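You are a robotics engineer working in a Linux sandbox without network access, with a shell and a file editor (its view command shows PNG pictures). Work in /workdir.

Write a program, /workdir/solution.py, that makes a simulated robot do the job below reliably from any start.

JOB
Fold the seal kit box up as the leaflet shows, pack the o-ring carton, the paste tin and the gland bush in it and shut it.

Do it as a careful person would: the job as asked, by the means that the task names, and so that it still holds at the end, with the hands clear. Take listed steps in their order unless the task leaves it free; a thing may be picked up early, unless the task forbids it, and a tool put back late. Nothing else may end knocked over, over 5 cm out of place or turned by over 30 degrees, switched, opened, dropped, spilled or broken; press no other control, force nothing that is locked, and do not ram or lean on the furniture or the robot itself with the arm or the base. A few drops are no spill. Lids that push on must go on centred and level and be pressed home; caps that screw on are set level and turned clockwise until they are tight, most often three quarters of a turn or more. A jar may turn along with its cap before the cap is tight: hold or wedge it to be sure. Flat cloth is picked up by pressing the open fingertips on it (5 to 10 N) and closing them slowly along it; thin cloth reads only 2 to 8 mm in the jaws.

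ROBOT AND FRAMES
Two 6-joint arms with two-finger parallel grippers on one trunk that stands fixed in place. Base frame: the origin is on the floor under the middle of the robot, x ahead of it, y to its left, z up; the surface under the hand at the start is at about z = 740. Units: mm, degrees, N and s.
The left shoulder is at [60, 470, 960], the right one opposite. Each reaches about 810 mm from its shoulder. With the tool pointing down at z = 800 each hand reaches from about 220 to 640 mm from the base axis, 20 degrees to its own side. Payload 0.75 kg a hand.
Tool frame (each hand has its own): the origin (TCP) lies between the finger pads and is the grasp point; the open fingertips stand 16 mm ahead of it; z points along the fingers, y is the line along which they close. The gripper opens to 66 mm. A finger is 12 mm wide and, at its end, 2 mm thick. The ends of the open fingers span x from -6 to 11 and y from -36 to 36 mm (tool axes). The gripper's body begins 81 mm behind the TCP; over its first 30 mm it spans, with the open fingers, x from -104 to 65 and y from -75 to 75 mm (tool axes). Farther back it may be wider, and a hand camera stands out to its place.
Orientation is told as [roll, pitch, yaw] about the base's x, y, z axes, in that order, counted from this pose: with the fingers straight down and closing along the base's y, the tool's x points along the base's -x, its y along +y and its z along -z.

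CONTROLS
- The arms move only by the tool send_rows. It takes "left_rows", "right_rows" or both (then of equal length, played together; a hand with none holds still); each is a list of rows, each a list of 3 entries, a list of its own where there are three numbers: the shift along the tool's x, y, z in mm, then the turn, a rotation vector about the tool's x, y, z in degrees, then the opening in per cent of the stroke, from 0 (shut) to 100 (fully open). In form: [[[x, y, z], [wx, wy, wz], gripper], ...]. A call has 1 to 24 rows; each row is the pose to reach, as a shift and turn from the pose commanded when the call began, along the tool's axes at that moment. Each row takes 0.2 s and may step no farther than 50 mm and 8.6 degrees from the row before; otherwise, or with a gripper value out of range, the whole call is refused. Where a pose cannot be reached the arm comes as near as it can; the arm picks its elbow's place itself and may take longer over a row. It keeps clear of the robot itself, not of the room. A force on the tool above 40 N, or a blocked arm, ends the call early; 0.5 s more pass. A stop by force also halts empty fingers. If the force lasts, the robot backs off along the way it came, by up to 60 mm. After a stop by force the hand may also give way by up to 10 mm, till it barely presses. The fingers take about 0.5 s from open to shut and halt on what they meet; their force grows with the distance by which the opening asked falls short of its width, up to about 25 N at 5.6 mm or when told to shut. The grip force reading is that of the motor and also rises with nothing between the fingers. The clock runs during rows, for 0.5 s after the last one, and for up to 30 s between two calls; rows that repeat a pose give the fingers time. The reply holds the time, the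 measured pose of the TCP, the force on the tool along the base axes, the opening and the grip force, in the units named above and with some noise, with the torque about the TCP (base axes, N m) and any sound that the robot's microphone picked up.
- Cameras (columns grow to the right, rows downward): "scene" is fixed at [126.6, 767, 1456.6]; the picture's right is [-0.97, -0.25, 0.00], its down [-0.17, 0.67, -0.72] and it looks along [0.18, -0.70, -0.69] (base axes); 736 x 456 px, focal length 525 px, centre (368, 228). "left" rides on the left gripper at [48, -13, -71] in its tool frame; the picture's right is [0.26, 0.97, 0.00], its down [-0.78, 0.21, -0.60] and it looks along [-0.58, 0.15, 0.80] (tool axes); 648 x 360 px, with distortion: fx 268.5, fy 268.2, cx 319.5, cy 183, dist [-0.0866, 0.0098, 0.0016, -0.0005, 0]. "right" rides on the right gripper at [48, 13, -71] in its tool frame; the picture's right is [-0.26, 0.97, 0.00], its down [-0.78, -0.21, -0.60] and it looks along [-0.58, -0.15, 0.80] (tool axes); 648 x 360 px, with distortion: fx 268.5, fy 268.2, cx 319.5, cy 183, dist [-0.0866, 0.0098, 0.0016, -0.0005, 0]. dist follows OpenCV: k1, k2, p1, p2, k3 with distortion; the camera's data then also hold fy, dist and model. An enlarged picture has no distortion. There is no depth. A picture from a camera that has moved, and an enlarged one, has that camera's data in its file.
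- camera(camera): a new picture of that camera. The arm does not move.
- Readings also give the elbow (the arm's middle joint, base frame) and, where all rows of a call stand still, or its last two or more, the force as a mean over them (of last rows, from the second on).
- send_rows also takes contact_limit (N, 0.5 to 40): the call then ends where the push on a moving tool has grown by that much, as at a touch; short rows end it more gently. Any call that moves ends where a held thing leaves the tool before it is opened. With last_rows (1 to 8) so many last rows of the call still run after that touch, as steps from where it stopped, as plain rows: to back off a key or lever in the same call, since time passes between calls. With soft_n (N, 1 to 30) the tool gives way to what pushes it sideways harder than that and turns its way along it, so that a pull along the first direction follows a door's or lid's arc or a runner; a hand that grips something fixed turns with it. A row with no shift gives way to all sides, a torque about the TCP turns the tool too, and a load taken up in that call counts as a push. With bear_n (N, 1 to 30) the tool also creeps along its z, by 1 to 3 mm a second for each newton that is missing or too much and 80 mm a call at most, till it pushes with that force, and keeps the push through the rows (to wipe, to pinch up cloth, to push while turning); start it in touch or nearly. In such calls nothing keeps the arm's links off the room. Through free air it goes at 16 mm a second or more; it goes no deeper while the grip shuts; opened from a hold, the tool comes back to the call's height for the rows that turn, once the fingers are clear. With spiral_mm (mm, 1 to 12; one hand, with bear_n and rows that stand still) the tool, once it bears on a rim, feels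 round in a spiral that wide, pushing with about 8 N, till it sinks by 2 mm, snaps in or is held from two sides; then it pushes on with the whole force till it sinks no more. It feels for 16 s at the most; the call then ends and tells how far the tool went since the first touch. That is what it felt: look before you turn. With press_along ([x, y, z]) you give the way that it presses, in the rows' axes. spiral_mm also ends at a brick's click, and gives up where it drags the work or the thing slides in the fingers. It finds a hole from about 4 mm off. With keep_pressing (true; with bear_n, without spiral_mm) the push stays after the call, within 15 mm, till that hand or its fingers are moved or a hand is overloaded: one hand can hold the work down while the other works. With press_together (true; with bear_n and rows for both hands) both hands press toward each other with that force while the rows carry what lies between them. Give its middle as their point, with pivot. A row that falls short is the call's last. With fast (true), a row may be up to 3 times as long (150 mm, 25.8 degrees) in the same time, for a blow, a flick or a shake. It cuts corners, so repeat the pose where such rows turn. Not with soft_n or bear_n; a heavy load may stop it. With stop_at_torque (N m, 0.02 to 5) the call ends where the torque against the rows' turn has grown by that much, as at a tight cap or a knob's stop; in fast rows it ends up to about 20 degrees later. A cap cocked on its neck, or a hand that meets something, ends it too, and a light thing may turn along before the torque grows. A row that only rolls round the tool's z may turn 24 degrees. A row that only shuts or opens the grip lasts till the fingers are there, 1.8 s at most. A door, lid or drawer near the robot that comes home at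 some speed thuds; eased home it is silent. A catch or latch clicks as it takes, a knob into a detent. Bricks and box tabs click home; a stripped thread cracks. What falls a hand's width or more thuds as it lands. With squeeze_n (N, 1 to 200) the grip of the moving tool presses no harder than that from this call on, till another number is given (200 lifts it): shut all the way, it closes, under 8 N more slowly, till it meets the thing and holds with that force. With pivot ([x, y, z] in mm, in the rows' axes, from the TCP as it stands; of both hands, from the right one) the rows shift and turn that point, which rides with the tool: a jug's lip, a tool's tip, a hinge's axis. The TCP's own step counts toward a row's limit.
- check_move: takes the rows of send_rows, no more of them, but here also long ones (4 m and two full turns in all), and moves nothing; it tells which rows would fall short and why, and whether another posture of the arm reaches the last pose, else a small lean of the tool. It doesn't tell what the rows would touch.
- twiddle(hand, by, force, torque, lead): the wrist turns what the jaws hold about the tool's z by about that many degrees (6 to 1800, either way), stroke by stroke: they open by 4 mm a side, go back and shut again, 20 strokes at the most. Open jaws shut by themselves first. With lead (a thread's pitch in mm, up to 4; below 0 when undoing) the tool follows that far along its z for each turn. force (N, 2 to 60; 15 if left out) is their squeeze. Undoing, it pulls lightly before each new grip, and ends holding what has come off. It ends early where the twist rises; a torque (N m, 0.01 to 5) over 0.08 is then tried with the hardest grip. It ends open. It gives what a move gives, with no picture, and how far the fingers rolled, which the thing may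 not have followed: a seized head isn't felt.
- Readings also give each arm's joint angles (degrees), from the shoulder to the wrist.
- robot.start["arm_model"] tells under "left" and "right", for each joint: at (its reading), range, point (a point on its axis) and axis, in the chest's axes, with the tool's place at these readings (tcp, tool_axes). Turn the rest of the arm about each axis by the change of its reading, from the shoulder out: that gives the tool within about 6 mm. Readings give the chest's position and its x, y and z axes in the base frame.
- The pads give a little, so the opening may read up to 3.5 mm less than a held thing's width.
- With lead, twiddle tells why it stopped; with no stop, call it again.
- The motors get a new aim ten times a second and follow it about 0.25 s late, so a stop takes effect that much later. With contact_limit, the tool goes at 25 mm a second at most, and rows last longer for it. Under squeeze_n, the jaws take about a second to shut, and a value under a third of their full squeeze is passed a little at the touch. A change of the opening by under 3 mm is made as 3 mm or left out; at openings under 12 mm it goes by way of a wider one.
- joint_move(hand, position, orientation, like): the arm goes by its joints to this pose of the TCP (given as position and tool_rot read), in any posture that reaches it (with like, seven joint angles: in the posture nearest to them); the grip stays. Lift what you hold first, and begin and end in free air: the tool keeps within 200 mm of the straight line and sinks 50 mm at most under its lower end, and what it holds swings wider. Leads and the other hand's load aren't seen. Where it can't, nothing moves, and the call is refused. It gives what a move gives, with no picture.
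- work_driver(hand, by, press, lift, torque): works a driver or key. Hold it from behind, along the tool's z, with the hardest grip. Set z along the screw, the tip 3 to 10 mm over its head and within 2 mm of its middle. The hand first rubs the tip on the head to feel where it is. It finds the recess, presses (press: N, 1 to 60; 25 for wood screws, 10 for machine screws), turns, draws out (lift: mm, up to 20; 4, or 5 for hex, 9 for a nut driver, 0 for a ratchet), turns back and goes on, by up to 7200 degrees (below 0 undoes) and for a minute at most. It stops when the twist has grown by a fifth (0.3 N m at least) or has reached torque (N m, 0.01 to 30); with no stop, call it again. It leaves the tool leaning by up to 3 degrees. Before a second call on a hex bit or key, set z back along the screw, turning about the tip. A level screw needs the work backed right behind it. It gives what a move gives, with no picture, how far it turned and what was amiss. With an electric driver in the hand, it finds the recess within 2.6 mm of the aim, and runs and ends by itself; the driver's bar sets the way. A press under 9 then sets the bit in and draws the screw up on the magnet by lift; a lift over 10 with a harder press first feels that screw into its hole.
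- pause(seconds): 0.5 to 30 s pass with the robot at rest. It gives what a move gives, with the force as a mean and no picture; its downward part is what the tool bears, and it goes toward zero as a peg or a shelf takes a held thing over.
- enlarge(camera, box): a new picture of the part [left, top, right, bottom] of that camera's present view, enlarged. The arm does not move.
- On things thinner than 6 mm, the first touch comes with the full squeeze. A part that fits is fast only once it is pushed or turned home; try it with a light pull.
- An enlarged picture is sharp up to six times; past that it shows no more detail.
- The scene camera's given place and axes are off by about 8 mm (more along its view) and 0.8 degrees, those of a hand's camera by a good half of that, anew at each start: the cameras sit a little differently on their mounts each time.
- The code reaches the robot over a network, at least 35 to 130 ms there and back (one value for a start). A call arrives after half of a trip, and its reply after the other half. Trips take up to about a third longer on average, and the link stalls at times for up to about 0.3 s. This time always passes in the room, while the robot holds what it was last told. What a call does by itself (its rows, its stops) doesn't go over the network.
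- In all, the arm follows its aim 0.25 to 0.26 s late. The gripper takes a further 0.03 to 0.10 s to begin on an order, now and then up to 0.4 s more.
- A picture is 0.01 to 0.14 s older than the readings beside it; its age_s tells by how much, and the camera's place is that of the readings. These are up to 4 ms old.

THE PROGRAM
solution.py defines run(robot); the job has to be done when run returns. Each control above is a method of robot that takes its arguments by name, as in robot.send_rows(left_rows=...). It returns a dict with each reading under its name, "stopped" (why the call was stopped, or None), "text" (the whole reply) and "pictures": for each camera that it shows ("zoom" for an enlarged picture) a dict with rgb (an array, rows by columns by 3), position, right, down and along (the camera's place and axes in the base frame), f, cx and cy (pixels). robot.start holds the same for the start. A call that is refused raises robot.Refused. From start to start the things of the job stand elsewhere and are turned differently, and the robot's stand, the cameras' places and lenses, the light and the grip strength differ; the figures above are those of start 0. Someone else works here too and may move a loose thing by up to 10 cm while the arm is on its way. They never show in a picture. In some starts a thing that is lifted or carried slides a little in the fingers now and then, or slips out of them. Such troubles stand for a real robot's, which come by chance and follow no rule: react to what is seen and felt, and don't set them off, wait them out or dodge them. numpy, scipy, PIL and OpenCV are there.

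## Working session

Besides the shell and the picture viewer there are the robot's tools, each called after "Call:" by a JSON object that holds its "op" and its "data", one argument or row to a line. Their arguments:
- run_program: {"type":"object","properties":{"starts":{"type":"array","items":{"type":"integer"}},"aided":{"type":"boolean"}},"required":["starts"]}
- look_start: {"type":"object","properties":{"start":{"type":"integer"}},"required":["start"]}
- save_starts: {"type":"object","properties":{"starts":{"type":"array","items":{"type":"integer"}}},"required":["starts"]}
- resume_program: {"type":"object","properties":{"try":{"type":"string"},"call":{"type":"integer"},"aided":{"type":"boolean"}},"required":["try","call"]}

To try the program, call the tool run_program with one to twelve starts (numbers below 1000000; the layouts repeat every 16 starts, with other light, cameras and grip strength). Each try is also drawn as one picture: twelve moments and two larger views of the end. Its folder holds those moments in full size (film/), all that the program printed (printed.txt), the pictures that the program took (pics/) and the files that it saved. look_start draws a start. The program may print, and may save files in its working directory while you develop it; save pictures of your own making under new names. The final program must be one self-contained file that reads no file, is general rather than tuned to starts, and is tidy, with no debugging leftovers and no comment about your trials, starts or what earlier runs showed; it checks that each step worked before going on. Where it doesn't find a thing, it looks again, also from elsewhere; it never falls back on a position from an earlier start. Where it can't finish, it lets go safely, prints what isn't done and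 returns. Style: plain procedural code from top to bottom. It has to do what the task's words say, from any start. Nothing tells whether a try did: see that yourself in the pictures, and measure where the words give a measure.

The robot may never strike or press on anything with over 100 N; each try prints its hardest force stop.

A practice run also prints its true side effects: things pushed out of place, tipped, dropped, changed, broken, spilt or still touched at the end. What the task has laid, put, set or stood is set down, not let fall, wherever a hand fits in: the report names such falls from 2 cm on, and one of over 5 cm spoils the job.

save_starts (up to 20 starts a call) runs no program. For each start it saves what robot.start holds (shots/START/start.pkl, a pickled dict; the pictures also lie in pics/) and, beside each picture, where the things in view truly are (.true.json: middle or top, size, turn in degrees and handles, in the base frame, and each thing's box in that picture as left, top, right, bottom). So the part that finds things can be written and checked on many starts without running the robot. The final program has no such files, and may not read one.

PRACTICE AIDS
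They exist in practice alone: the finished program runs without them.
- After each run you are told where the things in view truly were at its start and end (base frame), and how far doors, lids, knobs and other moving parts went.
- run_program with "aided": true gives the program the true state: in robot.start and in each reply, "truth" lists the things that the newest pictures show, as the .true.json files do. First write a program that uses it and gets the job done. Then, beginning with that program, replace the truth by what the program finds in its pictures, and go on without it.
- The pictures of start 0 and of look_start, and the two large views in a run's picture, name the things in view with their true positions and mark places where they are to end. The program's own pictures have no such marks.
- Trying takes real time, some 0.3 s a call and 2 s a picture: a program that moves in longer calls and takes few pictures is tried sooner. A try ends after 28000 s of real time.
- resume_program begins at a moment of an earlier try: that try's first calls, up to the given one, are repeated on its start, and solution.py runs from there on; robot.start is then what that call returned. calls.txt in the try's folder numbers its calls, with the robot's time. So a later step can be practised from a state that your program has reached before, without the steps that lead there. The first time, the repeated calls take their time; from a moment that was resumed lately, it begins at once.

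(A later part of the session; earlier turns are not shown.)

Call:
{"op": "run_program", "data": {
  "starts": [119,121,114,116,118,120],
  "aided": true
}}

```text
start 119: the program ran to its end; ended at 1851 s after 750 calls; force stops 0; side effects: none; picture: runs/069_start119/film.png
truly, at the start (base frame, mm): seal kit box middle [370.0, 236.0, 741.0], turned -4.0 degrees; o-ring carton middle [361.0, -25.0, 750.0], turned 69.0 degrees; seal kit box inside top [370.0, 238.0, 743.0], turned -4.0 degrees; paste tin middle [570.0, -27.0, 749.0], turned -74.0 degrees; gland bush middle [451.0, -92.0, 750.0], turned -108.0 degrees; seal kit box front wall middle [363.0, 129.0, 741.0], turned to -0.0 degrees (shut 90.0, open 0.0); jack ram middle [482.0, -207.0, 820.0], turned -90.0 degrees; wiper ring middle [394.0, -209.0, 769.0], turned -90.0 degrees; seal kit box wall top middle [361.0, 101.0, 741.0], turned to -0.0 degrees (shut 90.0, open 0.0); seal kit box left side middle [258.0, 244.0, 741.0], turned to -0.0 degrees (shut 90.0, open 0.0); seal kit box right side middle [482.0, 229.0, 741.0], turned to 0.0 degrees (shut 90.0, open 0.0); seal kit box inner wall middle [359.0, 72.0, 741.0], turned to -0.0 degrees (shut 90.0, open 0.0); seal kit box left front ear middle [251.0, 137.0, 741.0], turned to -0.0 degrees (shut 90.0, open 0.0); seal kit box right front ear middle [475.0, 122.0, 741.0], turned to -0.0 degrees (shut 90.0, open 0.0); seal kit box back wall middle [377.0, 343.0, 741.0], turned to -0.0 degrees (shut 90.0, open 0.0); tank o-ring middle [382.0, -304.0, 769.0], turned -90.0 degrees
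truly, at the end (base frame, mm): tank o-ring middle [382.0, -304.0, 769.0], turned -90.0 degrees; jack ram middle [482.0, -207.0, 820.0], turned -90.0 degrees; top nut middle [474.0, -299.0, 771.0], turned -90.0 degrees; wiper ring middle [394.0, -209.0, 769.0], turned -90.0 degrees; ram cylinder middle [566.0, -307.0, 805.0], turned -90.0 degrees; jack parts board middle [474.0, -259.0, 755.0], turned -90.0 degrees; jack base middle [489.0, -490.0, 788.0], turned -90.0 degrees; oil tank middle [562.0, -217.0, 808.0], turned -90.0 degrees; seal kit box back wall middle [333.0, 139.0, 767.0], turned to 87.2 degrees (shut 90.0, open 0.0); seal kit box left back ear middle [276.0, 126.0, 767.0], turned to 89.4 degrees (shut 90.0, open 0.0); seal kit box lid middle [344.0, 64.0, 798.0], turned to 88.7 degrees (shut 90.0, open 0.0); clevis pin middle [380.0, -662.0, 775.0], turned -90.0 degrees; seal kit box right lid wing middle [425.0, 72.0, 779.0], turned to 91.6 degrees (shut 90.0, open 0.0); pump plunger middle [502.0, -658.0, 786.0], turned -90.0 degrees; seal kit box right side middle [431.0, 70.0, 767.0], turned to 89.7 degrees (shut 90.0, open 0.0); seal kit box left lid wing middle [264.0, 48.0, 779.0], turned to 91.2 degrees (shut 90.0, open 0.0)
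truly, parts that move: seal kit box front wall turns from 90 (shut) to 0 (open) degrees: -0 at the start, -2.7 to 90.8 on the way, 89.4 at the end; seal kit box wall top turns from 90 (shut) to 0 (open) degrees: -0 at the start, -0.8 to 97.7 on the way, 88.3 at the end; seal kit box left side turns from 90 (shut) to 0 (open) degrees: -0 at the start, -0 to 149.5 on the way, 89.5 at the end; seal kit box right side turns from 90 (shut) to 0 (open) degrees: 0 at the start, 0 to 149.4 on the way, 89.7 at the end; seal kit box inner wall turns from 90 (shut) to 0 (open) degrees: -0 at the start, -0 to 110.4 on the way, 90.9 at the end; seal kit box left front ear turns from 90 (shut) to 0 (open) degrees: -0 at the start, -31.6 to 147.6 on the way, 89.6 at the end; seal kit box right front ear turns from 90 (shut) to 0 (open) degrees: -0 at the start, -30.7 to 148.7 on the way, 89.6 at the end; seal kit box back wall turns from 90 (shut) to 0 (open) degrees: -0 at the start, -1.1 to 90.6 on the way, 87.2 at the end
DONE

start 121: the program ran to its end; ended at 2610 s after 1372 calls; force stops 2, the hardest at 40 N; side effects: none; picture: runs/069_start121/film.png
truly, at the start (base frame, mm): seal kit box middle [432.0, 154.0, 741.0], turned -6.0 degrees; o-ring carton middle [434.0, -125.0, 750.0], turned 94.0 degrees; seal kit box inside top [433.0, 155.0, 743.0], turned -6.0 degrees; paste tin middle [294.0, -25.0, 749.0], turned 124.0 degrees; gland bush middle [618.0, -99.0, 750.0], turned -25.0 degrees; jack ram middle [432.0, -257.0, 820.0], turned -90.0 degrees; wiper ring middle [344.0, -259.0, 769.0], turned -90.0 degrees; seal kit box back wall middle [444.0, 260.0, 741.0], turned to -0.0 degrees (shut 90.0, open 0.0); seal kit box left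 back ear middle [333.0, 272.0, 741.0], turned to 0.0 degrees (shut 90.0, open 0.0); seal kit box left side middle [321.0, 166.0, 741.0], turned to 0.0 degrees (shut 90.0, open 0.0); oil tank middle [512.0, -267.0, 808.0], turned -90.0 degrees; seal kit box inner wall middle [415.0, -10.0, 741.0], turned to -0.0 degrees (shut 90.0, open 0.0); tank o-ring middle [332.0, -354.0, 769.0], turned -90.0 degrees; jack parts board middle [424.0, -309.0, 755.0], turned -90.0 degrees; seal kit box wall top middle [418.0, 18.0, 741.0], turned to -0.0 degrees (shut 90.0, open 0.0); seal kit box lid middle [455.0, 362.0, 741.0], turned to 0.0 degrees (shut 90.0, open 0.0)
truly, at the end (base frame, mm): seal kit box middle [385.0, 82.0, 742.0], turned 29.0 degrees; o-ring carton middle [434.0, -125.0, 750.0], turned 94.0 degrees; seal kit box inside top [384.0, 83.0, 743.0], turned 29.0 degrees; paste tin middle [294.0, -25.0, 749.0], turned 124.0 degrees; gland bush middle [618.0, -99.0, 750.0], turned -25.0 degrees; jack ram middle [432.0, -257.0, 820.0], turned -90.0 degrees; tank o-ring middle [332.0, -354.0, 769.0], turned -90.0 degrees; top nut middle [424.0, -349.0, 771.0], turned -90.0 degrees; wiper ring middle [344.0, -259.0, 769.0], turned -90.0 degrees; ram cylinder middle [516.0, -357.0, 805.0], turned -90.0 degrees; oil tank middle [512.0, -267.0, 808.0], turned -90.0 degrees; jack parts board middle [424.0, -309.0, 755.0], turned -90.0 degrees; seal kit box right lid wing middle [371.0, 317.0, 742.0], turned to 0.5 degrees (shut 90.0, open 0.0); seal kit box lid flap middle [237.0, 350.0, 742.0], turned to 0.7 degrees (shut 90.0, open 0.0); seal kit box lid middle [284.0, 265.0, 742.0], turned to -0.0 degrees (shut 90.0, open 0.0); seal kit box right back ear middle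 [398.0, 180.0, 768.0], turned to 87.6 degrees (shut 90.0, open 0.0)
truly, parts that move: seal kit box back wall turns from 90 (shut) to 0 (open) degrees: -0 at the start, -1.3 to 2 on the way, 0 at the end; seal kit box left back ear turns from 90 (shut) to 0 (open) degrees: 0 at the start, -26.1 to 147.7 on the way, 72.1 at the end; seal kit box left side turns from 90 (shut) to 0 (open) degrees: 0 at the start, 0 to 147.2 on the way, 88 at the end; seal kit box inner wall turns from 90 (shut) to 0 (open) degrees: -0 at the start, -0 to 127.9 on the way, 75.6 at the end; seal kit box wall top turns from 90 (shut) to 0 (open) degrees: -0 at the start, -0.2 to 61.3 on the way, 34.2 at the end; seal kit box lid turns from 90 (shut) to 0 (open) degrees: 0 at the start, -0.3 to 0.2 on the way, -0 at the end; seal kit box left lid wing turns from 90 (shut) to 0 (open) degrees: 0 at the start, 0 to 0.2 on the way, 0.1 at the end; seal kit box front wall turns from 90 (shut) to 0 (open) degrees: -0 at the start, -3 to 90.6 on the way, 52.2 at the end
NOT DONE fold_front the double wall's tabs do not click home

start 114: the program ran to its end; ended at 1584 s after 641 calls; force stops 0; side effects: none; picture: runs/069_start114/film.png
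truly, at the start (base frame, mm): seal kit box middle [367.0, 116.0, 741.0], turned 32.0 degrees; o-ring carton middle [477.0, -101.0, 750.0], turned -79.0 degrees; seal kit box inside top [366.0, 118.0, 743.0], turned 32.0 degrees; paste tin middle [578.0, -107.0, 749.0], turned -140.0 degrees; gland bush middle [300.0, -82.0, 750.0], turned -5.0 degrees; jack ram middle [432.0, -207.0, 820.0], turned -90.0 degrees; wiper ring middle [344.0, -209.0, 769.0], turned -90.0 degrees; seal kit box right back ear middle [405.0, 266.0, 741.0], turned to 0.0 degrees (shut 90.0, open 0.0); seal kit box left front ear middle [329.0, -34.0, 741.0], turned to -0.0 degrees (shut 90.0, open 0.0); oil tank middle [512.0, -217.0, 808.0], turned -90.0 degrees; seal kit box right side middle [462.0, 176.0, 741.0], turned to -0.0 degrees (shut 90.0, open 0.0); seal kit box back wall middle [310.0, 207.0, 741.0], turned to -0.0 degrees (shut 90.0, open 0.0); tank o-ring middle [332.0, -304.0, 769.0], turned -90.0 degrees; seal kit box right lid wing middle [339.0, 350.0, 741.0], turned to 0.0 degrees (shut 90.0, open 0.0); jack parts board middle [424.0, -259.0, 755.0], turned -90.0 degrees; seal kit box inner wall middle [454.0, -23.0, 741.0], turned to -0.0 degrees (shut 90.0, open 0.0)
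truly, at the end (base frame, mm): tank o-ring middle [332.0, -304.0, 769.0], turned -90.0 degrees; jack ram middle [432.0, -207.0, 820.0], turned -90.0 degrees; top nut middle [424.0, -299.0, 771.0], turned -90.0 degrees; ram cylinder middle [516.0, -307.0, 805.0], turned -90.0 degrees; wiper ring middle [344.0, -209.0, 769.0], turned -90.0 degrees; jack parts board middle [424.0, -259.0, 755.0], turned -90.0 degrees; oil tank middle [512.0, -217.0, 808.0], turned -90.0 degrees; jack base middle [439.0, -490.0, 788.0], turned -90.0 degrees; seal kit box back wall middle [338.0, 142.0, 767.0], turned to 87.2 degrees (shut 90.0, open 0.0); seal kit box left back ear middle [281.0, 130.0, 767.0], turned to 89.4 degrees (shut 90.0, open 0.0); seal kit box lid middle [349.0, 68.0, 797.0], turned to 89.1 degrees (shut 90.0, open 0.0); clevis pin middle [330.0, -662.0, 775.0], turned -90.0 degrees; pump plunger middle [452.0, -658.0, 786.0], turned -90.0 degrees; seal kit box right lid wing middle [430.0, 75.0, 778.0], turned to 90.9 degrees (shut 90.0, open 0.0); seal kit box right side middle [436.0, 73.0, 767.0], turned to 89.9 degrees (shut 90.0, open 0.0); pump lever middle [390.0, -692.0, 771.0], turned -90.0 degrees
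truly, parts that move: seal kit box right back ear turns from 90 (shut) to 0 (open) degrees: 0 at the start, -29.1 to 148 on the way, 89.4 at the end; seal kit box left front ear turns from 90 (shut) to 0 (open) degrees: -0 at the start, -27.8 to 148.3 on the way, 89.6 at the end; seal kit box right side turns from 90 (shut) to 0 (open) degrees: -0 at the start, -0 to 148.9 on the way, 89.9 at the end; seal kit box back wall turns from 90 (shut) to 0 (open) degrees: -0 at the start, -1.3 to 89.8 on the way, 87.2 at the end; seal kit box right lid wing turns from 90 (shut) to 0 (open) degrees: 0 at the start, 0 to 155.8 on the way, 90.9 at the end; seal kit box inner wall turns from 90 (shut) to 0 (open) degrees: -0 at the start, -0 to 109.4 on the way, 90.4 at the end; seal kit box lid turns from 90 (shut) to 0 (open) degrees: -0 at the start, -2.3 to 93.9 on the way, 89.1 at the end; seal kit box right front ear turns from 90 (shut) to 0 (open) degrees: -0 at the start, -28.8 to 148 on the way, 89.6 at the end
DONE

start 116: the program ran to its end; ended at 1696 s after 725 calls; force stops 0; side effects: none; picture: runs/069_start116/film.png
truly, at the start (base frame, mm): seal kit box middle [290.0, 115.0, 741.0], turned 13.0 degrees; o-ring carton middle [437.0, -105.0, 750.0], turned -169.0 degrees; seal kit box inside top [289.0, 117.0, 743.0], turned 13.0 degrees; paste tin middle [241.0, -223.0, 749.0], turned 2.0 degrees; gland bush middle [380.0, -261.0, 750.0], turned 134.0 degrees; seal kit box front wall middle [315.0, 11.0, 741.0], turned to -0.0 degrees (shut 90.0, open 0.0); seal kit box right side middle [399.0, 141.0, 741.0], turned to 0.0 degrees (shut 90.0, open 0.0); seal kit box right front ear middle [424.0, 37.0, 741.0], turned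 to -0.0 degrees (shut 90.0, open 0.0); seal kit box wall top middle [321.0, -17.0, 741.0], turned to -0.0 degrees (shut 90.0, open 0.0); seal kit box inner wall middle [328.0, -45.0, 741.0], turned to -0.0 degrees (shut 90.0, open 0.0); seal kit box left side middle [181.0, 89.0, 741.0], turned to 0.0 degrees (shut 90.0, open 0.0); seal kit box left front ear middle [206.0, -16.0, 741.0], turned to -0.0 degrees (shut 90.0, open 0.0); seal kit box back wall middle [265.0, 219.0, 741.0], turned to -0.0 degrees (shut 90.0, open 0.0); seal kit box right back ear middle [374.0, 245.0, 741.0], turned to 0.0 degrees (shut 90.0, open 0.0); seal kit box leaflet middle [617.0, 146.0, 873.0], turned -88.0 degrees; jack ram middle [382.0, -357.0, 820.0], turned -90.0 degrees
truly, at the end (base frame, mm): seal kit box middle [351.0, 56.0, 741.0], turned 8.0 degrees; jack ram middle [382.0, -357.0, 820.0], turned -90.0 degrees; oil tank middle [462.0, -367.0, 808.0], turned -90.0 degrees; wiper ring middle [294.0, -359.0, 769.0], turned -90.0 degrees; ram cylinder middle [466.0, -457.0, 805.0], turned -90.0 degrees; top nut middle [374.0, -449.0, 771.0], turned -90.0 degrees; tank o-ring middle [282.0, -454.0, 769.0], turned -90.0 degrees; jack parts board middle [374.0, -409.0, 755.0], turned -90.0 degrees; seal kit box back wall middle [340.0, 138.0, 767.0], turned to 87.6 degrees (shut 90.0, open 0.0); seal kit box left back ear middle [283.0, 126.0, 767.0], turned to 89.5 degrees (shut 90.0, open 0.0); seal kit box lid middle [350.0, 63.0, 791.0], turned to 93.3 degrees (shut 90.0, open 0.0); jack base middle [389.0, -640.0, 788.0], turned -90.0 degrees; seal kit box leaflet middle [617.0, 146.0, 873.0], turned -88.0 degrees; seal kit box right lid wing middle [432.0, 71.0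, 772.0], turned to 88.4 degrees (shut 90.0, open 0.0); seal kit box right side middle [436.0, 68.0, 767.0], turned to 89.7 degrees (shut 90.0, open 0.0); seal kit box left lid wing middle [268.0, 49.0, 772.0], turned to 88.0 degrees (shut 90.0, open 0.0)
truly, parts that move: seal kit box front wall turns from 90 (shut) to 0 (open) degrees: -0 at the start, -1.9 to 90.5 on the way, 89.5 at the end; seal kit box right side turns from 90 (shut) to 0 (open) degrees: 0 at the start, 0 to 149 on the way, 89.7 at the end; seal kit box right front ear turns from 90 (shut) to 0 (open) degrees: -0 at the start, -29.8 to 148.3 on the way, 89.6 at the end; seal kit box wall top turns from 90 (shut) to 0 (open) degrees: -0 at the start, -1.2 to 95.1 on the way, 85 at the end; seal kit box inner wall turns from 90 (shut) to 0 (open) degrees: -0 at the start, -0.1 to 110.7 on the way, 94.2 at the end; seal kit box left side turns from 90 (shut) to 0 (open) degrees: 0 at the start, 0 to 150.5 on the way, 89.8 at the end; seal kit box left front ear turns from 90 (shut) to 0 (open) degrees: -0 at the start, -36.6 to 147.3 on the way, 89.6 at the end; seal kit box back wall turns from 90 (shut) to 0 (open) degrees: -0 at the start, -0.8 to 90.7 on the way, 87.6 at the end
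DONE

start 118: the program ran to its end; ended at 2334 s after 885 calls; force stops 1, the hardest at 40 N; side effects: none; picture: runs/069_start118/film.png
truly, at the start (base frame, mm): seal kit box middle [297.0, 114.0, 741.0], turned 22.0 degrees; o-ring carton middle [232.0, -237.0, 750.0], turned 16.0 degrees; seal kit box inside top [297.0, 116.0, 743.0], turned 22.0 degrees; paste tin middle [366.0, -128.0, 749.0], turned 112.0 degrees; gland bush middle [326.0, -233.0, 750.0], turned 139.0 degrees; jack ram middle [382.0, -357.0, 820.0], turned -90.0 degrees; oil tank middle [462.0, -367.0, 808.0], turned -90.0 degrees; seal kit box left side middle [193.0, 73.0, 741.0], turned to 0.0 degrees (shut 90.0, open 0.0); seal kit box front wall middle [337.0, 14.0, 741.0], turned to -0.0 degrees (shut 90.0, open 0.0); wiper ring middle [294.0, -359.0, 769.0], turned -90.0 degrees; seal kit box left front ear middle [233.0, -27.0, 741.0], turned to -0.0 degrees (shut 90.0, open 0.0); seal kit box wall top middle [348.0, -13.0, 741.0], turned to -0.0 degrees (shut 90.0, open 0.0); seal kit box back wall middle [258.0, 214.0, 741.0], turned to -0.0 degrees (shut 90.0, open 0.0); seal kit box inner wall middle [358.0, -39.0, 741.0], turned to -0.0 degrees (shut 90.0, open 0.0); seal kit box right side middle [402.0, 155.0, 741.0], turned to -0.0 degrees (shut 90.0, open 0.0); seal kit box left back ear middle [154.0, 172.0, 741.0], turned to 0.0 degrees (shut 90.0, open 0.0)
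truly, at the end (base frame, mm): seal kit box middle [298.0, 24.0, 742.0], turned 15.0 degrees; o-ring carton middle [232.0, -237.0, 750.0], turned 16.0 degrees; seal kit box inside top [297.0, 25.0, 743.0], turned 15.0 degrees; paste tin middle [366.0, -128.0, 749.0], turned 112.0 degrees; gland bush middle [326.0, -233.0, 750.0], turned 139.0 degrees; jack ram middle [382.0, -357.0, 820.0], turned -90.0 degrees; oil tank middle [462.0, -367.0, 808.0], turned -90.0 degrees; wiper ring middle [294.0, -359.0, 769.0], turned -90.0 degrees; ram cylinder middle [466.0, -457.0, 805.0], turned -90.0 degrees; top nut middle [374.0, -449.0, 771.0], turned -90.0 degrees; tank o-ring middle [282.0, -454.0, 769.0], turned -90.0 degrees; jack parts board middle [374.0, -409.0, 755.0], turned -90.0 degrees; seal kit box right lid wing middle [340.0, 255.0, 742.0], turned to 0.2 degrees (shut 90.0, open 0.0); seal kit box lid flap middle [218.0, 320.0, 742.0], turned to 0.8 degrees (shut 90.0, open 0.0); seal kit box lid middle [243.0, 226.0, 742.0], turned to -0.0 degrees (shut 90.0, open 0.0); seal kit box right back ear middle [333.0, 116.0, 767.0], turned to 87.5 degrees (shut 90.0, open 0.0)
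truly, parts that move: seal kit box left side turns from 90 (shut) to 0 (open) degrees: 0 at the start, 0 to 150.9 on the way, 89.5 at the end; seal kit box front wall turns from 90 (shut) to 0 (open) degrees: -0 at the start, -3.6 to 91.2 on the way, 52.1 at the end; seal kit box left front ear turns from 90 (shut) to 0 (open) degrees: -0 at the start, -38.4 to 147.5 on the way, 88.1 at the end; seal kit box wall top turns from 90 (shut) to 0 (open) degrees: -0 at the start, -1 to 61 on the way, 34 at the end; seal kit box back wall turns from 90 (shut) to 0 (open) degrees: -0 at the start, -1 to 1.1 on the way, 0 at the end; seal kit box inner wall turns from 90 (shut) to 0 (open) degrees: -0 at the start, -0 to 124.7 on the way, 71.5 at the end; seal kit box right side turns from 90 (shut) to 0 (open) degrees: -0 at the start, -0 to 150.8 on the way, 89.1 at the end; seal kit box left back ear turns from 90 (shut) to 0 (open) degrees: 0 at the start, -38.8 to 148.1 on the way, 71.7 at the end
NOT DONE fold_front the double wall's tabs do not click home

start 120: the program ran to its end; ended at 1329 s after 588 calls; force stops 2, the hardest at 40 N; side effects: none; picture: runs/069_start120/film.png
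truly, at the start (base frame, mm): seal kit box middle [327.0, 69.0, 741.0], turned 11.0 degrees; o-ring carton middle [529.0, -208.0, 750.0], turned 18.0 degrees; seal kit box inside top [326.0, 71.0, 743.0], turned 11.0 degrees; paste tin middle [356.0, -185.0, 749.0], turned -154.0 degrees; gland bush middle [249.0, -192.0, 750.0], turned -139.0 degrees; jack ram middle [382.0, -307.0, 820.0], turned -90.0 degrees; oil tank middle [462.0, -317.0, 808.0], turned -90.0 degrees; ram cylinder middle [466.0, -407.0, 805.0], turned -90.0 degrees; wiper ring middle [294.0, -309.0, 769.0], turned -90.0 degrees; top nut middle [374.0, -399.0, 771.0], turned -90.0 degrees; jack parts board middle [374.0, -359.0, 755.0], turned -90.0 degrees; seal kit box front wall middle [347.0, -36.0, 741.0], turned to -0.0 degrees (shut 90.0, open 0.0); seal kit box right side middle [437.0, 90.0, 741.0], turned to 0.0 degrees (shut 90.0, open 0.0); tank o-ring middle [282.0, -404.0, 769.0], turned -90.0 degrees; seal kit box back wall middle [307.0, 175.0, 741.0], turned to -0.0 degrees (shut 90.0, open 0.0); seal kit box wall top middle [352.0, -64.0, 741.0], turned to -0.0 degrees (shut 90.0, open 0.0)
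truly, at the end (base frame, mm): seal kit box middle [383.0, -98.0, 755.0], turned 14.0 degrees; o-ring carton middle [529.0, -208.0, 750.0], turned 18.0 degrees; seal kit box inside top [383.0, -96.0, 757.0], turned 14.0 degrees; paste tin middle [356.0, -185.0, 749.0], turned -154.0 degrees; gland bush middle [249.0, -192.0, 750.0], turned -139.0 degrees; jack ram middle [382.0, -307.0, 820.0], turned -90.0 degrees; oil tank middle [462.0, -317.0, 808.0], turned -90.0 degrees; ram cylinder middle [466.0, -407.0, 805.0], turned -90.0 degrees; top nut middle [374.0, -399.0, 771.0], turned -90.0 degrees; tank o-ring middle [282.0, -404.0, 769.0], turned -90.0 degrees; wiper ring middle [294.0, -309.0, 769.0], turned -90.0 degrees; seal kit box wall top middle [410.0, -203.0, 809.0], turned to 42.1 degrees (shut 90.0, open 0.0); jack parts board middle [374.0, -359.0, 755.0], turned -90.0 degrees; seal kit box inner wall middle [404.0, -178.0, 818.0], turned to 67.7 degrees (shut 90.0, open 0.0); seal kit box left front ear middle [346.0, -186.0, 789.0], turned to 88.5 degrees (shut 90.0, open 0.0); seal kit box front wall middle [407.0, -190.0, 784.0], turned to 51.9 degrees (shut 90.0, open 0.0)
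truly, parts that move: seal kit box front wall turns from 90 (shut) to 0 (open) degrees: -0 at the start, -2.7 to 90.5 on the way, 51.9 at the end; seal kit box right side turns from 90 (shut) to 0 (open) degrees: 0 at the start, 0 to 150.7 on the way, 89.4 at the end; seal kit box back wall turns from 90 (shut) to 0 (open) degrees: -0 at the start, -1.2 to 1.5 on the way, 1.5 at the end; seal kit box wall top turns from 90 (shut) to 0 (open) degrees: -0 at the start, -0.8 to 76.4 on the way, 42.1 at the end; seal kit box left side turns from 90 (shut) to 0 (open) degrees: 0 at the start, 0 to 148.6 on the way, 88.2 at the end; seal kit box right front ear turns from 90 (shut) to 0 (open) degrees: -0 at the start, -38 to 148.1 on the way, 88.7 at the end; seal kit box right back ear turns from 90 (shut) to 0 (open) degrees: 0 at the start, -38.4 to 148.7 on the way, 88 at the end; seal kit box left back ear turns from 90 (shut) to 0 (open) degrees: 0 at the start, -28.2 to 147.6 on the way, 79.9 at the end
NOT DONE fold_front the box was lost from sight
```

```bash
cd /workdir; cat tmp/n.sh; awk '/MARK raised/{f=1} f' runs/069_start121/notes.txt | cut -c1-210 | sed 's/nearB=[0-9.]* //; s/farB=[0-9.]* //' | head -70
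```

```text
#!/bin/bash
# n.sh RUN PATTERN [width]: filtered notes
grep -E "$2" /workdir/runs/$1/notes.txt | sed -E 's/(nearB|farB|nearF|farF)=[-0-9.]+ //g; s/ t None//; s/ tilt -?0.0//; s/  +/ /g' | cut -c1-${3:-180}
MARK raised call 285 t None
drag to [390.  80.] 26 by far left
far pinch: width 1.9 depth 14 front=48.4 inner=26.2 nearF=88.4 near=85.3 farF=88.4 far=84.6 top=1.4 box [364.0, 215.0, 741.0] 4.0 t0
fits far 2 [(289, 0.73)]
look 14 far call 296 t None clear 0.73 box [386.9  78.8 740. ] 25.7 tilt -0.0 near=86 far=82 nearF=88 farF=90 front=51 inner=25 || OFF -0.8 0.7 -0.0 front:51/48
#302 over r at [  7.  -82.7  80.1] err [ 2.6 -5.4  6.9] F [-8.4 -4.8  2. ] w 33.8 | front=84.0 inner=28.5 nearF=88.8 near=85.3 farF=88.6 far=83.8 top=2.6 box [384.0, 82.0, 741.0] 26.0 t0
#303 f6 r at [  1.5 -70.3  75.8] err [-2.9  3.6  3.8] F [-7.  -5.6  2.2] w 33.8 | front=90.5 inner=36.1 nearF=90.4 near=85.3 farF=90.5 far=83.8 top=6.4 box [384.0, 82.0, 741.0] 26.0 t0
#304 f9 r at [  1.2 -65.   70.3] err [-3.2  4.4  1. ] F [-5.9 -6.2  5.2] w 33.8 | front=90.6 inner=49.9 nearF=90.7 near=85.3 farF=90.8 far=83.8 top=11.6 box [383.0, 82.0, 741.0] 26.0 t0
#305 f11 r at [  1.1 -62.7  66.3] err [-3.3  3.3  0.9] F [-2.6 -4.5  7.8] w 34.1 | front=90.6 inner=59.8 nearF=92.0 near=85.3 farF=91.6 far=83.8 top=14.9 box [383.0, 82.0, 741.0] 26.0 t0
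#306 f12 r at [  1.3 -61.8  60.3] err [-3.1  1.8 -0.6] F [-2.4 -2.   7.5] w 34.4 | front=90.6 inner=77.0 nearF=92.0 near=85.3 farF=91.5 far=83.8 top=14.9 box [383.0, 82.0, 741.0] 26.0 t0
#307 f13 r at [  0.4 -62.2  51.9] err [-4.   0.1 -4.4] F [-0.7 -2.   6.9] w 34.4 | front=90.6 inner=102.8 nearF=92.0 near=85.3 farF=91.5 far=83.8 top=13.8 box [383.0, 82.0, 741.0] 26.0 t0
#308 f14 r at [ -2.9 -61.2  44.3] err [-7.3  1.1 -7.2] F [1.7 1.5 7.7] w 34.7 | front=89.7 inner=117.5 nearF=89.6 near=85.3 farF=89.5 far=83.9 top=12.8 box [383.0, 82.0, 741.0] 26.0 t0
#309 down r at [  0.9 -71.1  36.3] err [-3.5 -0.4  0.4] F [-12.8  -5.6   5.6] w 26.4 | front=90.0 inner=122.5 nearF=89.6 near=85.3 farF=89.6 far=84.5 top=9.8 box [383.0, 82.0, 741.0] 26.0 t
stopped: stopped in row 2 (right hand): the held thing left the tool; the commanded pose is now the measured one
#311 down r at [  6.2 -71.4  40.6] err [ 1.9 -3.3 10.6] F [-12.4  -7.3   2.3] w 26.4 | front=88.8 inner=121.7 nearF=89.5 near=85.9 farF=89.5 far=85.5 top=8.0 box [384.0, 83.0, 741.0] 26.0 t
#312 down r at [  8.8 -69.7  41. ] err [ 4.4 -1.9 17.9] F [-11.9  -7.5   3.4] w 26.4 | front=90.5 inner=121.9 nearF=90.0 near=85.9 farF=90.1 far=85.5 top=8.0 box [383.0, 83.0, 741.0] 26.0 t
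#313 down r at [ 12.5 -70.6  39.3] err [ 8.2 -2.6 23.2] F [-13.2  -9.9   5.5] w 23.9 | front=90.5 inner=127.8 nearF=90.0 near=85.9 farF=90.0 far=85.6 top=8.8 box [383.0, 83.0, 741.0] 26.0 t
#314 sink0 r at [ 12.7 -70.6  39.2] err [ 8.3 -2.6 23.1] F [-9.5 -7.2  5.4] w 23.9 | front=90.5 inner=127.8 nearF=90.0 near=85.9 farF=90.0 far=85.6 top=8.8 box [383.0, 83.0, 741.0] 26.0 t0
#315 sink5 r at [ 12.2 -70.9  37.2] err [ 7.8 -2.9 21.1] F [4.6 1.5 8.4] w 23.9 | front=90.4 inner=127.9 nearF=90.0 near=85.9 farF=89.9 far=85.8 top=11.8 box [383.0, 83.0, 741.0] 26.0 t0
#316 sink10 r at [ 10.6 -70.6  33.4] err [ 6.2 -2.6 17.3] F [ 5.8  2.6 10.2] w 24.2 | front=90.4 inner=127.6 nearF=89.9 near=86.1 farF=89.9 far=86.0 top=16.0 box [383.0, 83.0, 741.0] 26.0 t
#317 sink14 r at [  7.9 -70.8  26.1] err [ 3.6 -2.8 10. ] F [ 4.9  3.  11.4] w 24.5 | front=90.4 inner=126.6 nearF=89.9 near=86.4 farF=89.9 far=86.4 top=24.0 box [383.0, 83.0, 741.0] 26.0 t
#318 sink18 r at [  0.  -70.9  11.2] err [-4.3 -2.9 -4.9] F [4.7 2.7 7.2] w 24.2 | front=90.4 inner=124.6 nearF=89.9 near=86.9 farF=89.9 far=86.8 top=35.1 box [383.0, 83.0, 741.0] 26.0 t0
#319 up3 r at [ -1.7 -77.3   8.3] err [ -6.1  -9.3 -10.8] F [ 15.7   6.6 -15.8] w 8.1 | back=0.8 front=90.6 inner=122.5 nearF=90.0 near=87.5 farF=90.0 far=87.5 top=56.8 box [384.0, 84.0, 74
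#321 seat6 r at [ -4.1 -77.9   6.1] err [-2.9 -1.1 -2.1] F [10.1  6.  -4.2] w 8.7 | front=90.5 inner=120.1 nearF=90.0 near=87.8 farF=90.0 far=87.8 top=59.4 box [383.0, 83.0, 741.0] 26.0 t0
#322 seat10 r at [ -4.3 -78.    6. ] err [-3.1 -1.2 -2.2] F [11.   6.3 -0.2] w 8.7 | front=90.5 inner=119.9 nearF=90.0 near=87.8 farF=90.0 far=87.8 top=59.5 box [383.0, 83.0, 741.0] 26.0 t0
#323 seat14 r at [ -4.6 -78.1   6. ] err [-3.4 -1.3 -2.2] F [-0.7  1.9  1.8] w 8.7 | front=90.5 inner=119.7 nearF=90.0 near=87.8 farF=90.0 far=87.8 top=59.8 box [383.0, 83.0, 741.0] 26.0 t0
#324 seat17 r at [ -4.7 -78.1   6. ] err [-3.5 -1.3 -2.3] F [7.5 3.7 7.6] w 8.7 | front=90.5 inner=119.5 nearF=90.0 near=87.9 farF=90.0 far=87.9 top=60.0 box [383.0, 83.0, 741.0] 26.0 t0
#325 seat20 r at [ -4.6 -78.1   6. ] err [-3.4 -1.3 -2.2] F [15.   8.3  9.9] w 8.7 | front=90.5 inner=119.2 nearF=90.0 near=87.9 farF=90.0 far=87.9 top=60.3 box [383.0, 83.0, 741.0] 26.0 t0
#326 seat23 r at [ -4.6 -78.2   5.9] err [-3.5 -1.4 -2.4] F [10.3  5.9 11.9] w 8.7 | front=90.5 inner=119.0 nearF=90.0 near=87.9 farF=90.0 far=87.9 top=60.5 box [383.0, 83.0, 741.0] 26.0 t0
#327 seat26 r at [ -5.8 -78.1   4.2] err [-4.6 -1.4 -4.1] F [ 8.6  5.  13.3] w 8.7 | front=90.5 inner=118.8 nearF=90.0 near=87.9 farF=90.0 far=87.9 top=60.7 box [382.0, 83.0, 741.0] 26.0 t0
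#328 seat29 r at [ -5.8 -78.1   4.1] err [-4.6 -1.4 -4.2] F [12.7  7.2 18.7] w 8.7 | front=90.5 inner=118.8 nearF=90.0 near=88.0 farF=90.0 far=88.0 top=60.7 box [382.0, 83.0, 741.0] 26.0 t0
catch up right True 4.9 1.4
catch up left True 5.9 0.9
fits inner 2 [(241, 0.71), (319, 0.75), (231, 0.72)]
look 15 inner call 338 t None clear 0.75 box [384.7  80.2 740. ] 25.5 tilt -0.0 near=88 far=86 nearF=86 farF=89 front=54 top=4 inner=100 || OFF -1.2 0.9 -0.1 top:4/34 inner:100/76
MARK sprung call 338 t None
#345 upright r at [ 10.6 -69.   59.1] err [  6.3 -12.6  -2. ] F [-9.2 -5.1  2.8] w 66.0 | front=75.7 inner=75.5 nearF=88.4 near=87.9 farF=88.4 far=87.9 top=34.3 box [382.0, 83.0, 741.0] 26.
#346 again r at [  9.5 -68.1  55. ] err [  5.1 -11.3  -2.2] F [-8.4 -4.8  2.2] w 63.2 | front=76.7 inner=75.5 nearF=88.4 near=87.9 farF=88.4 far=87.9 top=34.3 box [382.0, 83.0, 741.0] 26.0 
#347 again r at [  9.6 -69.7  49.6] err [  5.2 -11.8  -3.9] F [-4.1 -4.   2.1] w 56.7 | front=76.0 inner=75.5 nearF=88.4 near=87.9 farF=88.4 far=87.9 top=34.3 box [382.0, 83.0, 741.0] 26.0 
#348 again r at [  8.6 -71.1  44.3] err [  4.3 -11.9  -5.7] F [-9.5 -5.2  2. ] w 51.1 | front=75.0 inner=75.5 nearF=88.4 near=87.9 farF=88.4 far=87.9 top=34.2 box [382.0, 83.0, 741.0] 26.0 
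#349 again r at [  7.5 -71.8  40.6] err [  3.1 -11.2  -5.9] F [-8.  -5.2  2.4] w 45.3 | front=76.3 inner=80.6 nearF=88.4 near=87.9 farF=88.4 far=87.9 top=35.1 box [382.0, 83.0, 741.0] 26.0 
#350 again r at [  7.6 -72.6  37.7] err [  3.2 -10.4  -5.5] F [-8.7 -5.   4. ] w 41.2 | front=76.9 inner=86.1 nearF=88.5 near=88.6 farF=88.5 far=88.6 top=36.1 box [382.0, 83.0, 741.0] 26.0 
#351 again r at [  7.2 -71.9  34.8] err [ 2.8 -8.1 -5.4] F [-0.8 -3.1  4.2] w 37.5 | front=80.4 inner=94.7 nearF=89.0 near=89.3 farF=89.0 far=89.3 top=33.3 box [382.0, 83.0, 741.0] 26.0 t0
#352 again r at [  7.  -72.7  33.5] err [ 2.6 -7.  -3.8] F [-6.  -3.2  4.5] w 33.2 | front=82.6 inner=99.7 nearF=89.1 near=89.4 farF=89.1 far=89.4 top=32.6 box [382.0, 83.0, 741.0] 26.0 t0
#353 again r at [  7.3 -73.1  30.4] err [ 2.9 -5.5 -4.2] F [ 0.6 -1.2  4.5] w 28.2 | front=86.2 inner=108.7 nearF=89.4 near=89.4 farF=89.4 far=89.4 top=33.5 box [382.0, 83.0, 741.0] 26.0 t0
#354 down r at [  7.1 -73.5  27.6] err [ 2.7 -5.4 -2.4] F [-9.6 -4.6  4.5] w 25.1 | front=87.5 inner=107.9 nearF=89.4 near=89.4 farF=89.4 far=89.4 top=42.2 box [382.0, 83.0, 741.0] 26.0 t0
#355 down r at [  7.5 -73.1  24.7] err [ 3.1 -5.4 -0.7] F [-9.3 -6.   3.8] w 25.1 | front=87.8 inner=107.8 nearF=89.5 near=89.4 farF=89.5 far=89.4 top=44.9 box [382.0, 83.0, 741.0] 26.0 t0
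#356 down r at [  8.  -72.6  21.9] err [ 3.7 -4.7  1.2] F [-9.1 -6.2  3.9] w 25.1 | front=88.1 inner=109.0 nearF=89.5 near=89.4 farF=89.5 far=89.4 top=46.0 box [382.0, 83.0, 741.0] 26.0 t0
#357 down r at [  9.1 -72.7  18.7] err [ 4.7 -4.7  2.6] F [-9.6 -7.2  3.7] w 25.1 | front=88.5 inner=110.8 nearF=89.5 near=89.4 farF=89.5 far=89.4 top=46.7 box [382.0, 83.0, 741.0] 26.0 t0
#358 sink0 r at [  9.1 -72.6  18.2] err [ 4.7 -4.6  2.1] F [-8.5 -7.6  3.7] w 25.1 | front=88.5 inner=110.9 nearF=89.5 near=89.4 farF=89.5 far=89.4 top=46.7 box [382.0, 83.0, 741.0] 26.0 t0
#359 up3 r at [  9.4 -79.1  17.4] err [  5.  -11.1  -1.7] F [-1.5 -4.5 -5.3] w 8.1 | front=90.6 inner=122.1 nearF=90.0 near=89.3 farF=90.0 far=89.4 top=57.2 box [382.0, 83.0, 741.0] 26.0 t0
#361 seat6 r at [  9.6 -79.1  17.1] err [ 0.2 -0.3 -0.3] F [-5.3 -1.9  9.7] w 8.4 | front=90.5 inner=119.6 nearF=90.0 near=89.4 farF=90.0 far=89.4 top=59.8 box [382.0, 84.0, 741.0] 26.0 t0
#362 seat10 r at [  9.5 -79.3  16.4] err [ 0.1 -0.5 -1. ] F [-4.1 -1.4 13.3] w 8.4 | front=90.5 inner=119.2 nearF=90.0 near=89.4 farF=90.0 far=89.4 top=60.3 box [382.0, 84.0, 741.0] 26.0 t0
#363 seat14 r at [  7.8 -79.5  10.1] err [-1.5 -0.6 -7.4] F [ 3.4  2.9 12.2] w 9.0 | front=90.5 inner=119.0 nearF=90.0 near=89.4 farF=90.0 far=89.4 top=60.5 box [382.0, 84.0, 741.0] 26.0 t0
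#364 seat17 r at [  6.2 -79.7   5.2] err [ -3.1  -0.8 -12.2] F [ 7.8  4.8 12.4] w 9.0 | front=90.5 inner=118.9 nearF=90.0 near=89.4 farF=90.0 far=89.4 top=60.7 box [382.0, 84.0, 741.0] 26.0
#365 seat20 r at [  5.6 -79.4   4. ] err [ -3.7  -0.6 -13.4] F [ 6.6  4.4 14.3] w 8.7 | front=90.5 inner=118.8 nearF=90.0 near=89.4 farF=90.0 far=89.4 top=60.7 box [382.0, 84.0, 741.0] 26.0
#366 seat23 r at [  5.6 -79.6   3.9] err [ -3.8  -0.7 -13.5] F [-0.2  0.5 17.7] w 8.7 | front=90.5 inner=118.8 nearF=90.0 near=89.4 farF=90.0 far=89.4 top=60.7 box [382.0, 84.0, 741.0] 26.0
#367 seat26 r at [  5.7 -79.6   3.8] err [ -3.7  -0.7 -13.6] F [14.9 10.4 18.4] w 8.7 | front=90.5 inner=118.8 nearF=90.0 near=89.4 farF=90.0 far=89.4 top=60.7 box [382.0, 83.0, 741.0] 26.0
#368 seat29 r at [  5.6 -79.6   3.8] err [ -3.8  -0.8 -13.6] F [-1.7  1.5 23.1] w 8.7 | front=90.5 inner=118.8 nearF=90.0 near=89.4 farF=90.0 far=89.4 top=60.7 box [382.0, 83.0, 741.0] 26.0
fits inner 2 [(242, 0.71), (317, 0.75), (287, 0.71)]
look 16 inner call 376 t None clear 0.75 box [384.2  81.2 740. ] 25.6 tilt -0.0 near=89 far=87 nearF=86 farF=91 front=54 top=4 inner=100 || OFF -1.3 1.7 -0.1 top:4/34 inner:100/76
MARK sprung call 376 t None
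#383 upright r at [ 10.1 -66.8  58.3] err [  5.7 -10.3  -2.8] F [-9.1 -5.6  2.3] w 66.0 | front=80.0 inner=75.5 nearF=88.7 near=88.0 farF=88.8 far=88.3 top=34.4 box [382.0, 83.0, 741.0] 26.
#384 again r at [ 10.3 -66.7  54.2] err [ 5.9 -9.9 -3.1] F [-8.1 -5.6  2.2] w 63.2 | front=79.7 inner=75.5 nearF=88.7 near=88.0 farF=88.7 far=88.3 top=34.4 box [382.0, 83.0, 741.0] 26.0 t0
#385 again r at [ 10.  -68.3  48.6] err [  5.6 -10.4  -4.8] F [-7.  -5.5  3.1] w 57.7 | front=78.4 inner=75.5 nearF=88.5 near=88.0 farF=88.6 far=88.3 top=34.4 box [382.0, 83.0, 741.0] 26.0 
#386 again r at [  8.2 -71.   43.1] err [  3.9 -11.8  -6.8] F [-8.7 -5.8  3.1] w 51.8 | front=74.9 inner=75.5 nearF=88.4 near=88.0 farF=88.4 far=88.3 top=34.4 box [382.0, 83.0, 741.0] 26.0 
#387 again r at [  8.  -70.9  39.6] err [  3.6 -10.3  -6.9] F [-7.8 -6.5  2.4] w 46.2 | front=77.8 inner=80.3 nearF=88.5 near=88.0 farF=88.6 far=88.3 top=35.3 box [382.0, 84.0, 741.0] 26.0 
#388 again r at [  8.  -71.4  35.6] err [ 3.6 -9.3 -7.7] F [-8.8 -4.4  4.6] w 41.2 | front=79.7 inner=85.8 nearF=88.7 near=88.0 farF=88.7 far=88.3 top=37.7 box [382.0, 84.0, 741.0] 26.0 t0
#389 again r at [  7.7 -72.2  33.1] err [ 3.4 -8.4 -7.1] F [-5.8 -4.5  3.8] w 36.3 | front=82.2 inner=92.1 nearF=89.0 near=88.8 farF=89.0 far=88.8 top=37.9 box [382.0, 84.0, 741.0] 26.0 t0
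#390 again r at [  7.4 -73.   31.3] err [ 3.1 -7.4 -6. ] F [-5.1 -3.8  4. ] w 31.9 | front=84.2 inner=98.4 nearF=89.2 near=89.3 farF=89.2 far=89.3 top=38.4 box [382.0, 84.0, 741.0] 26.0 t0
```

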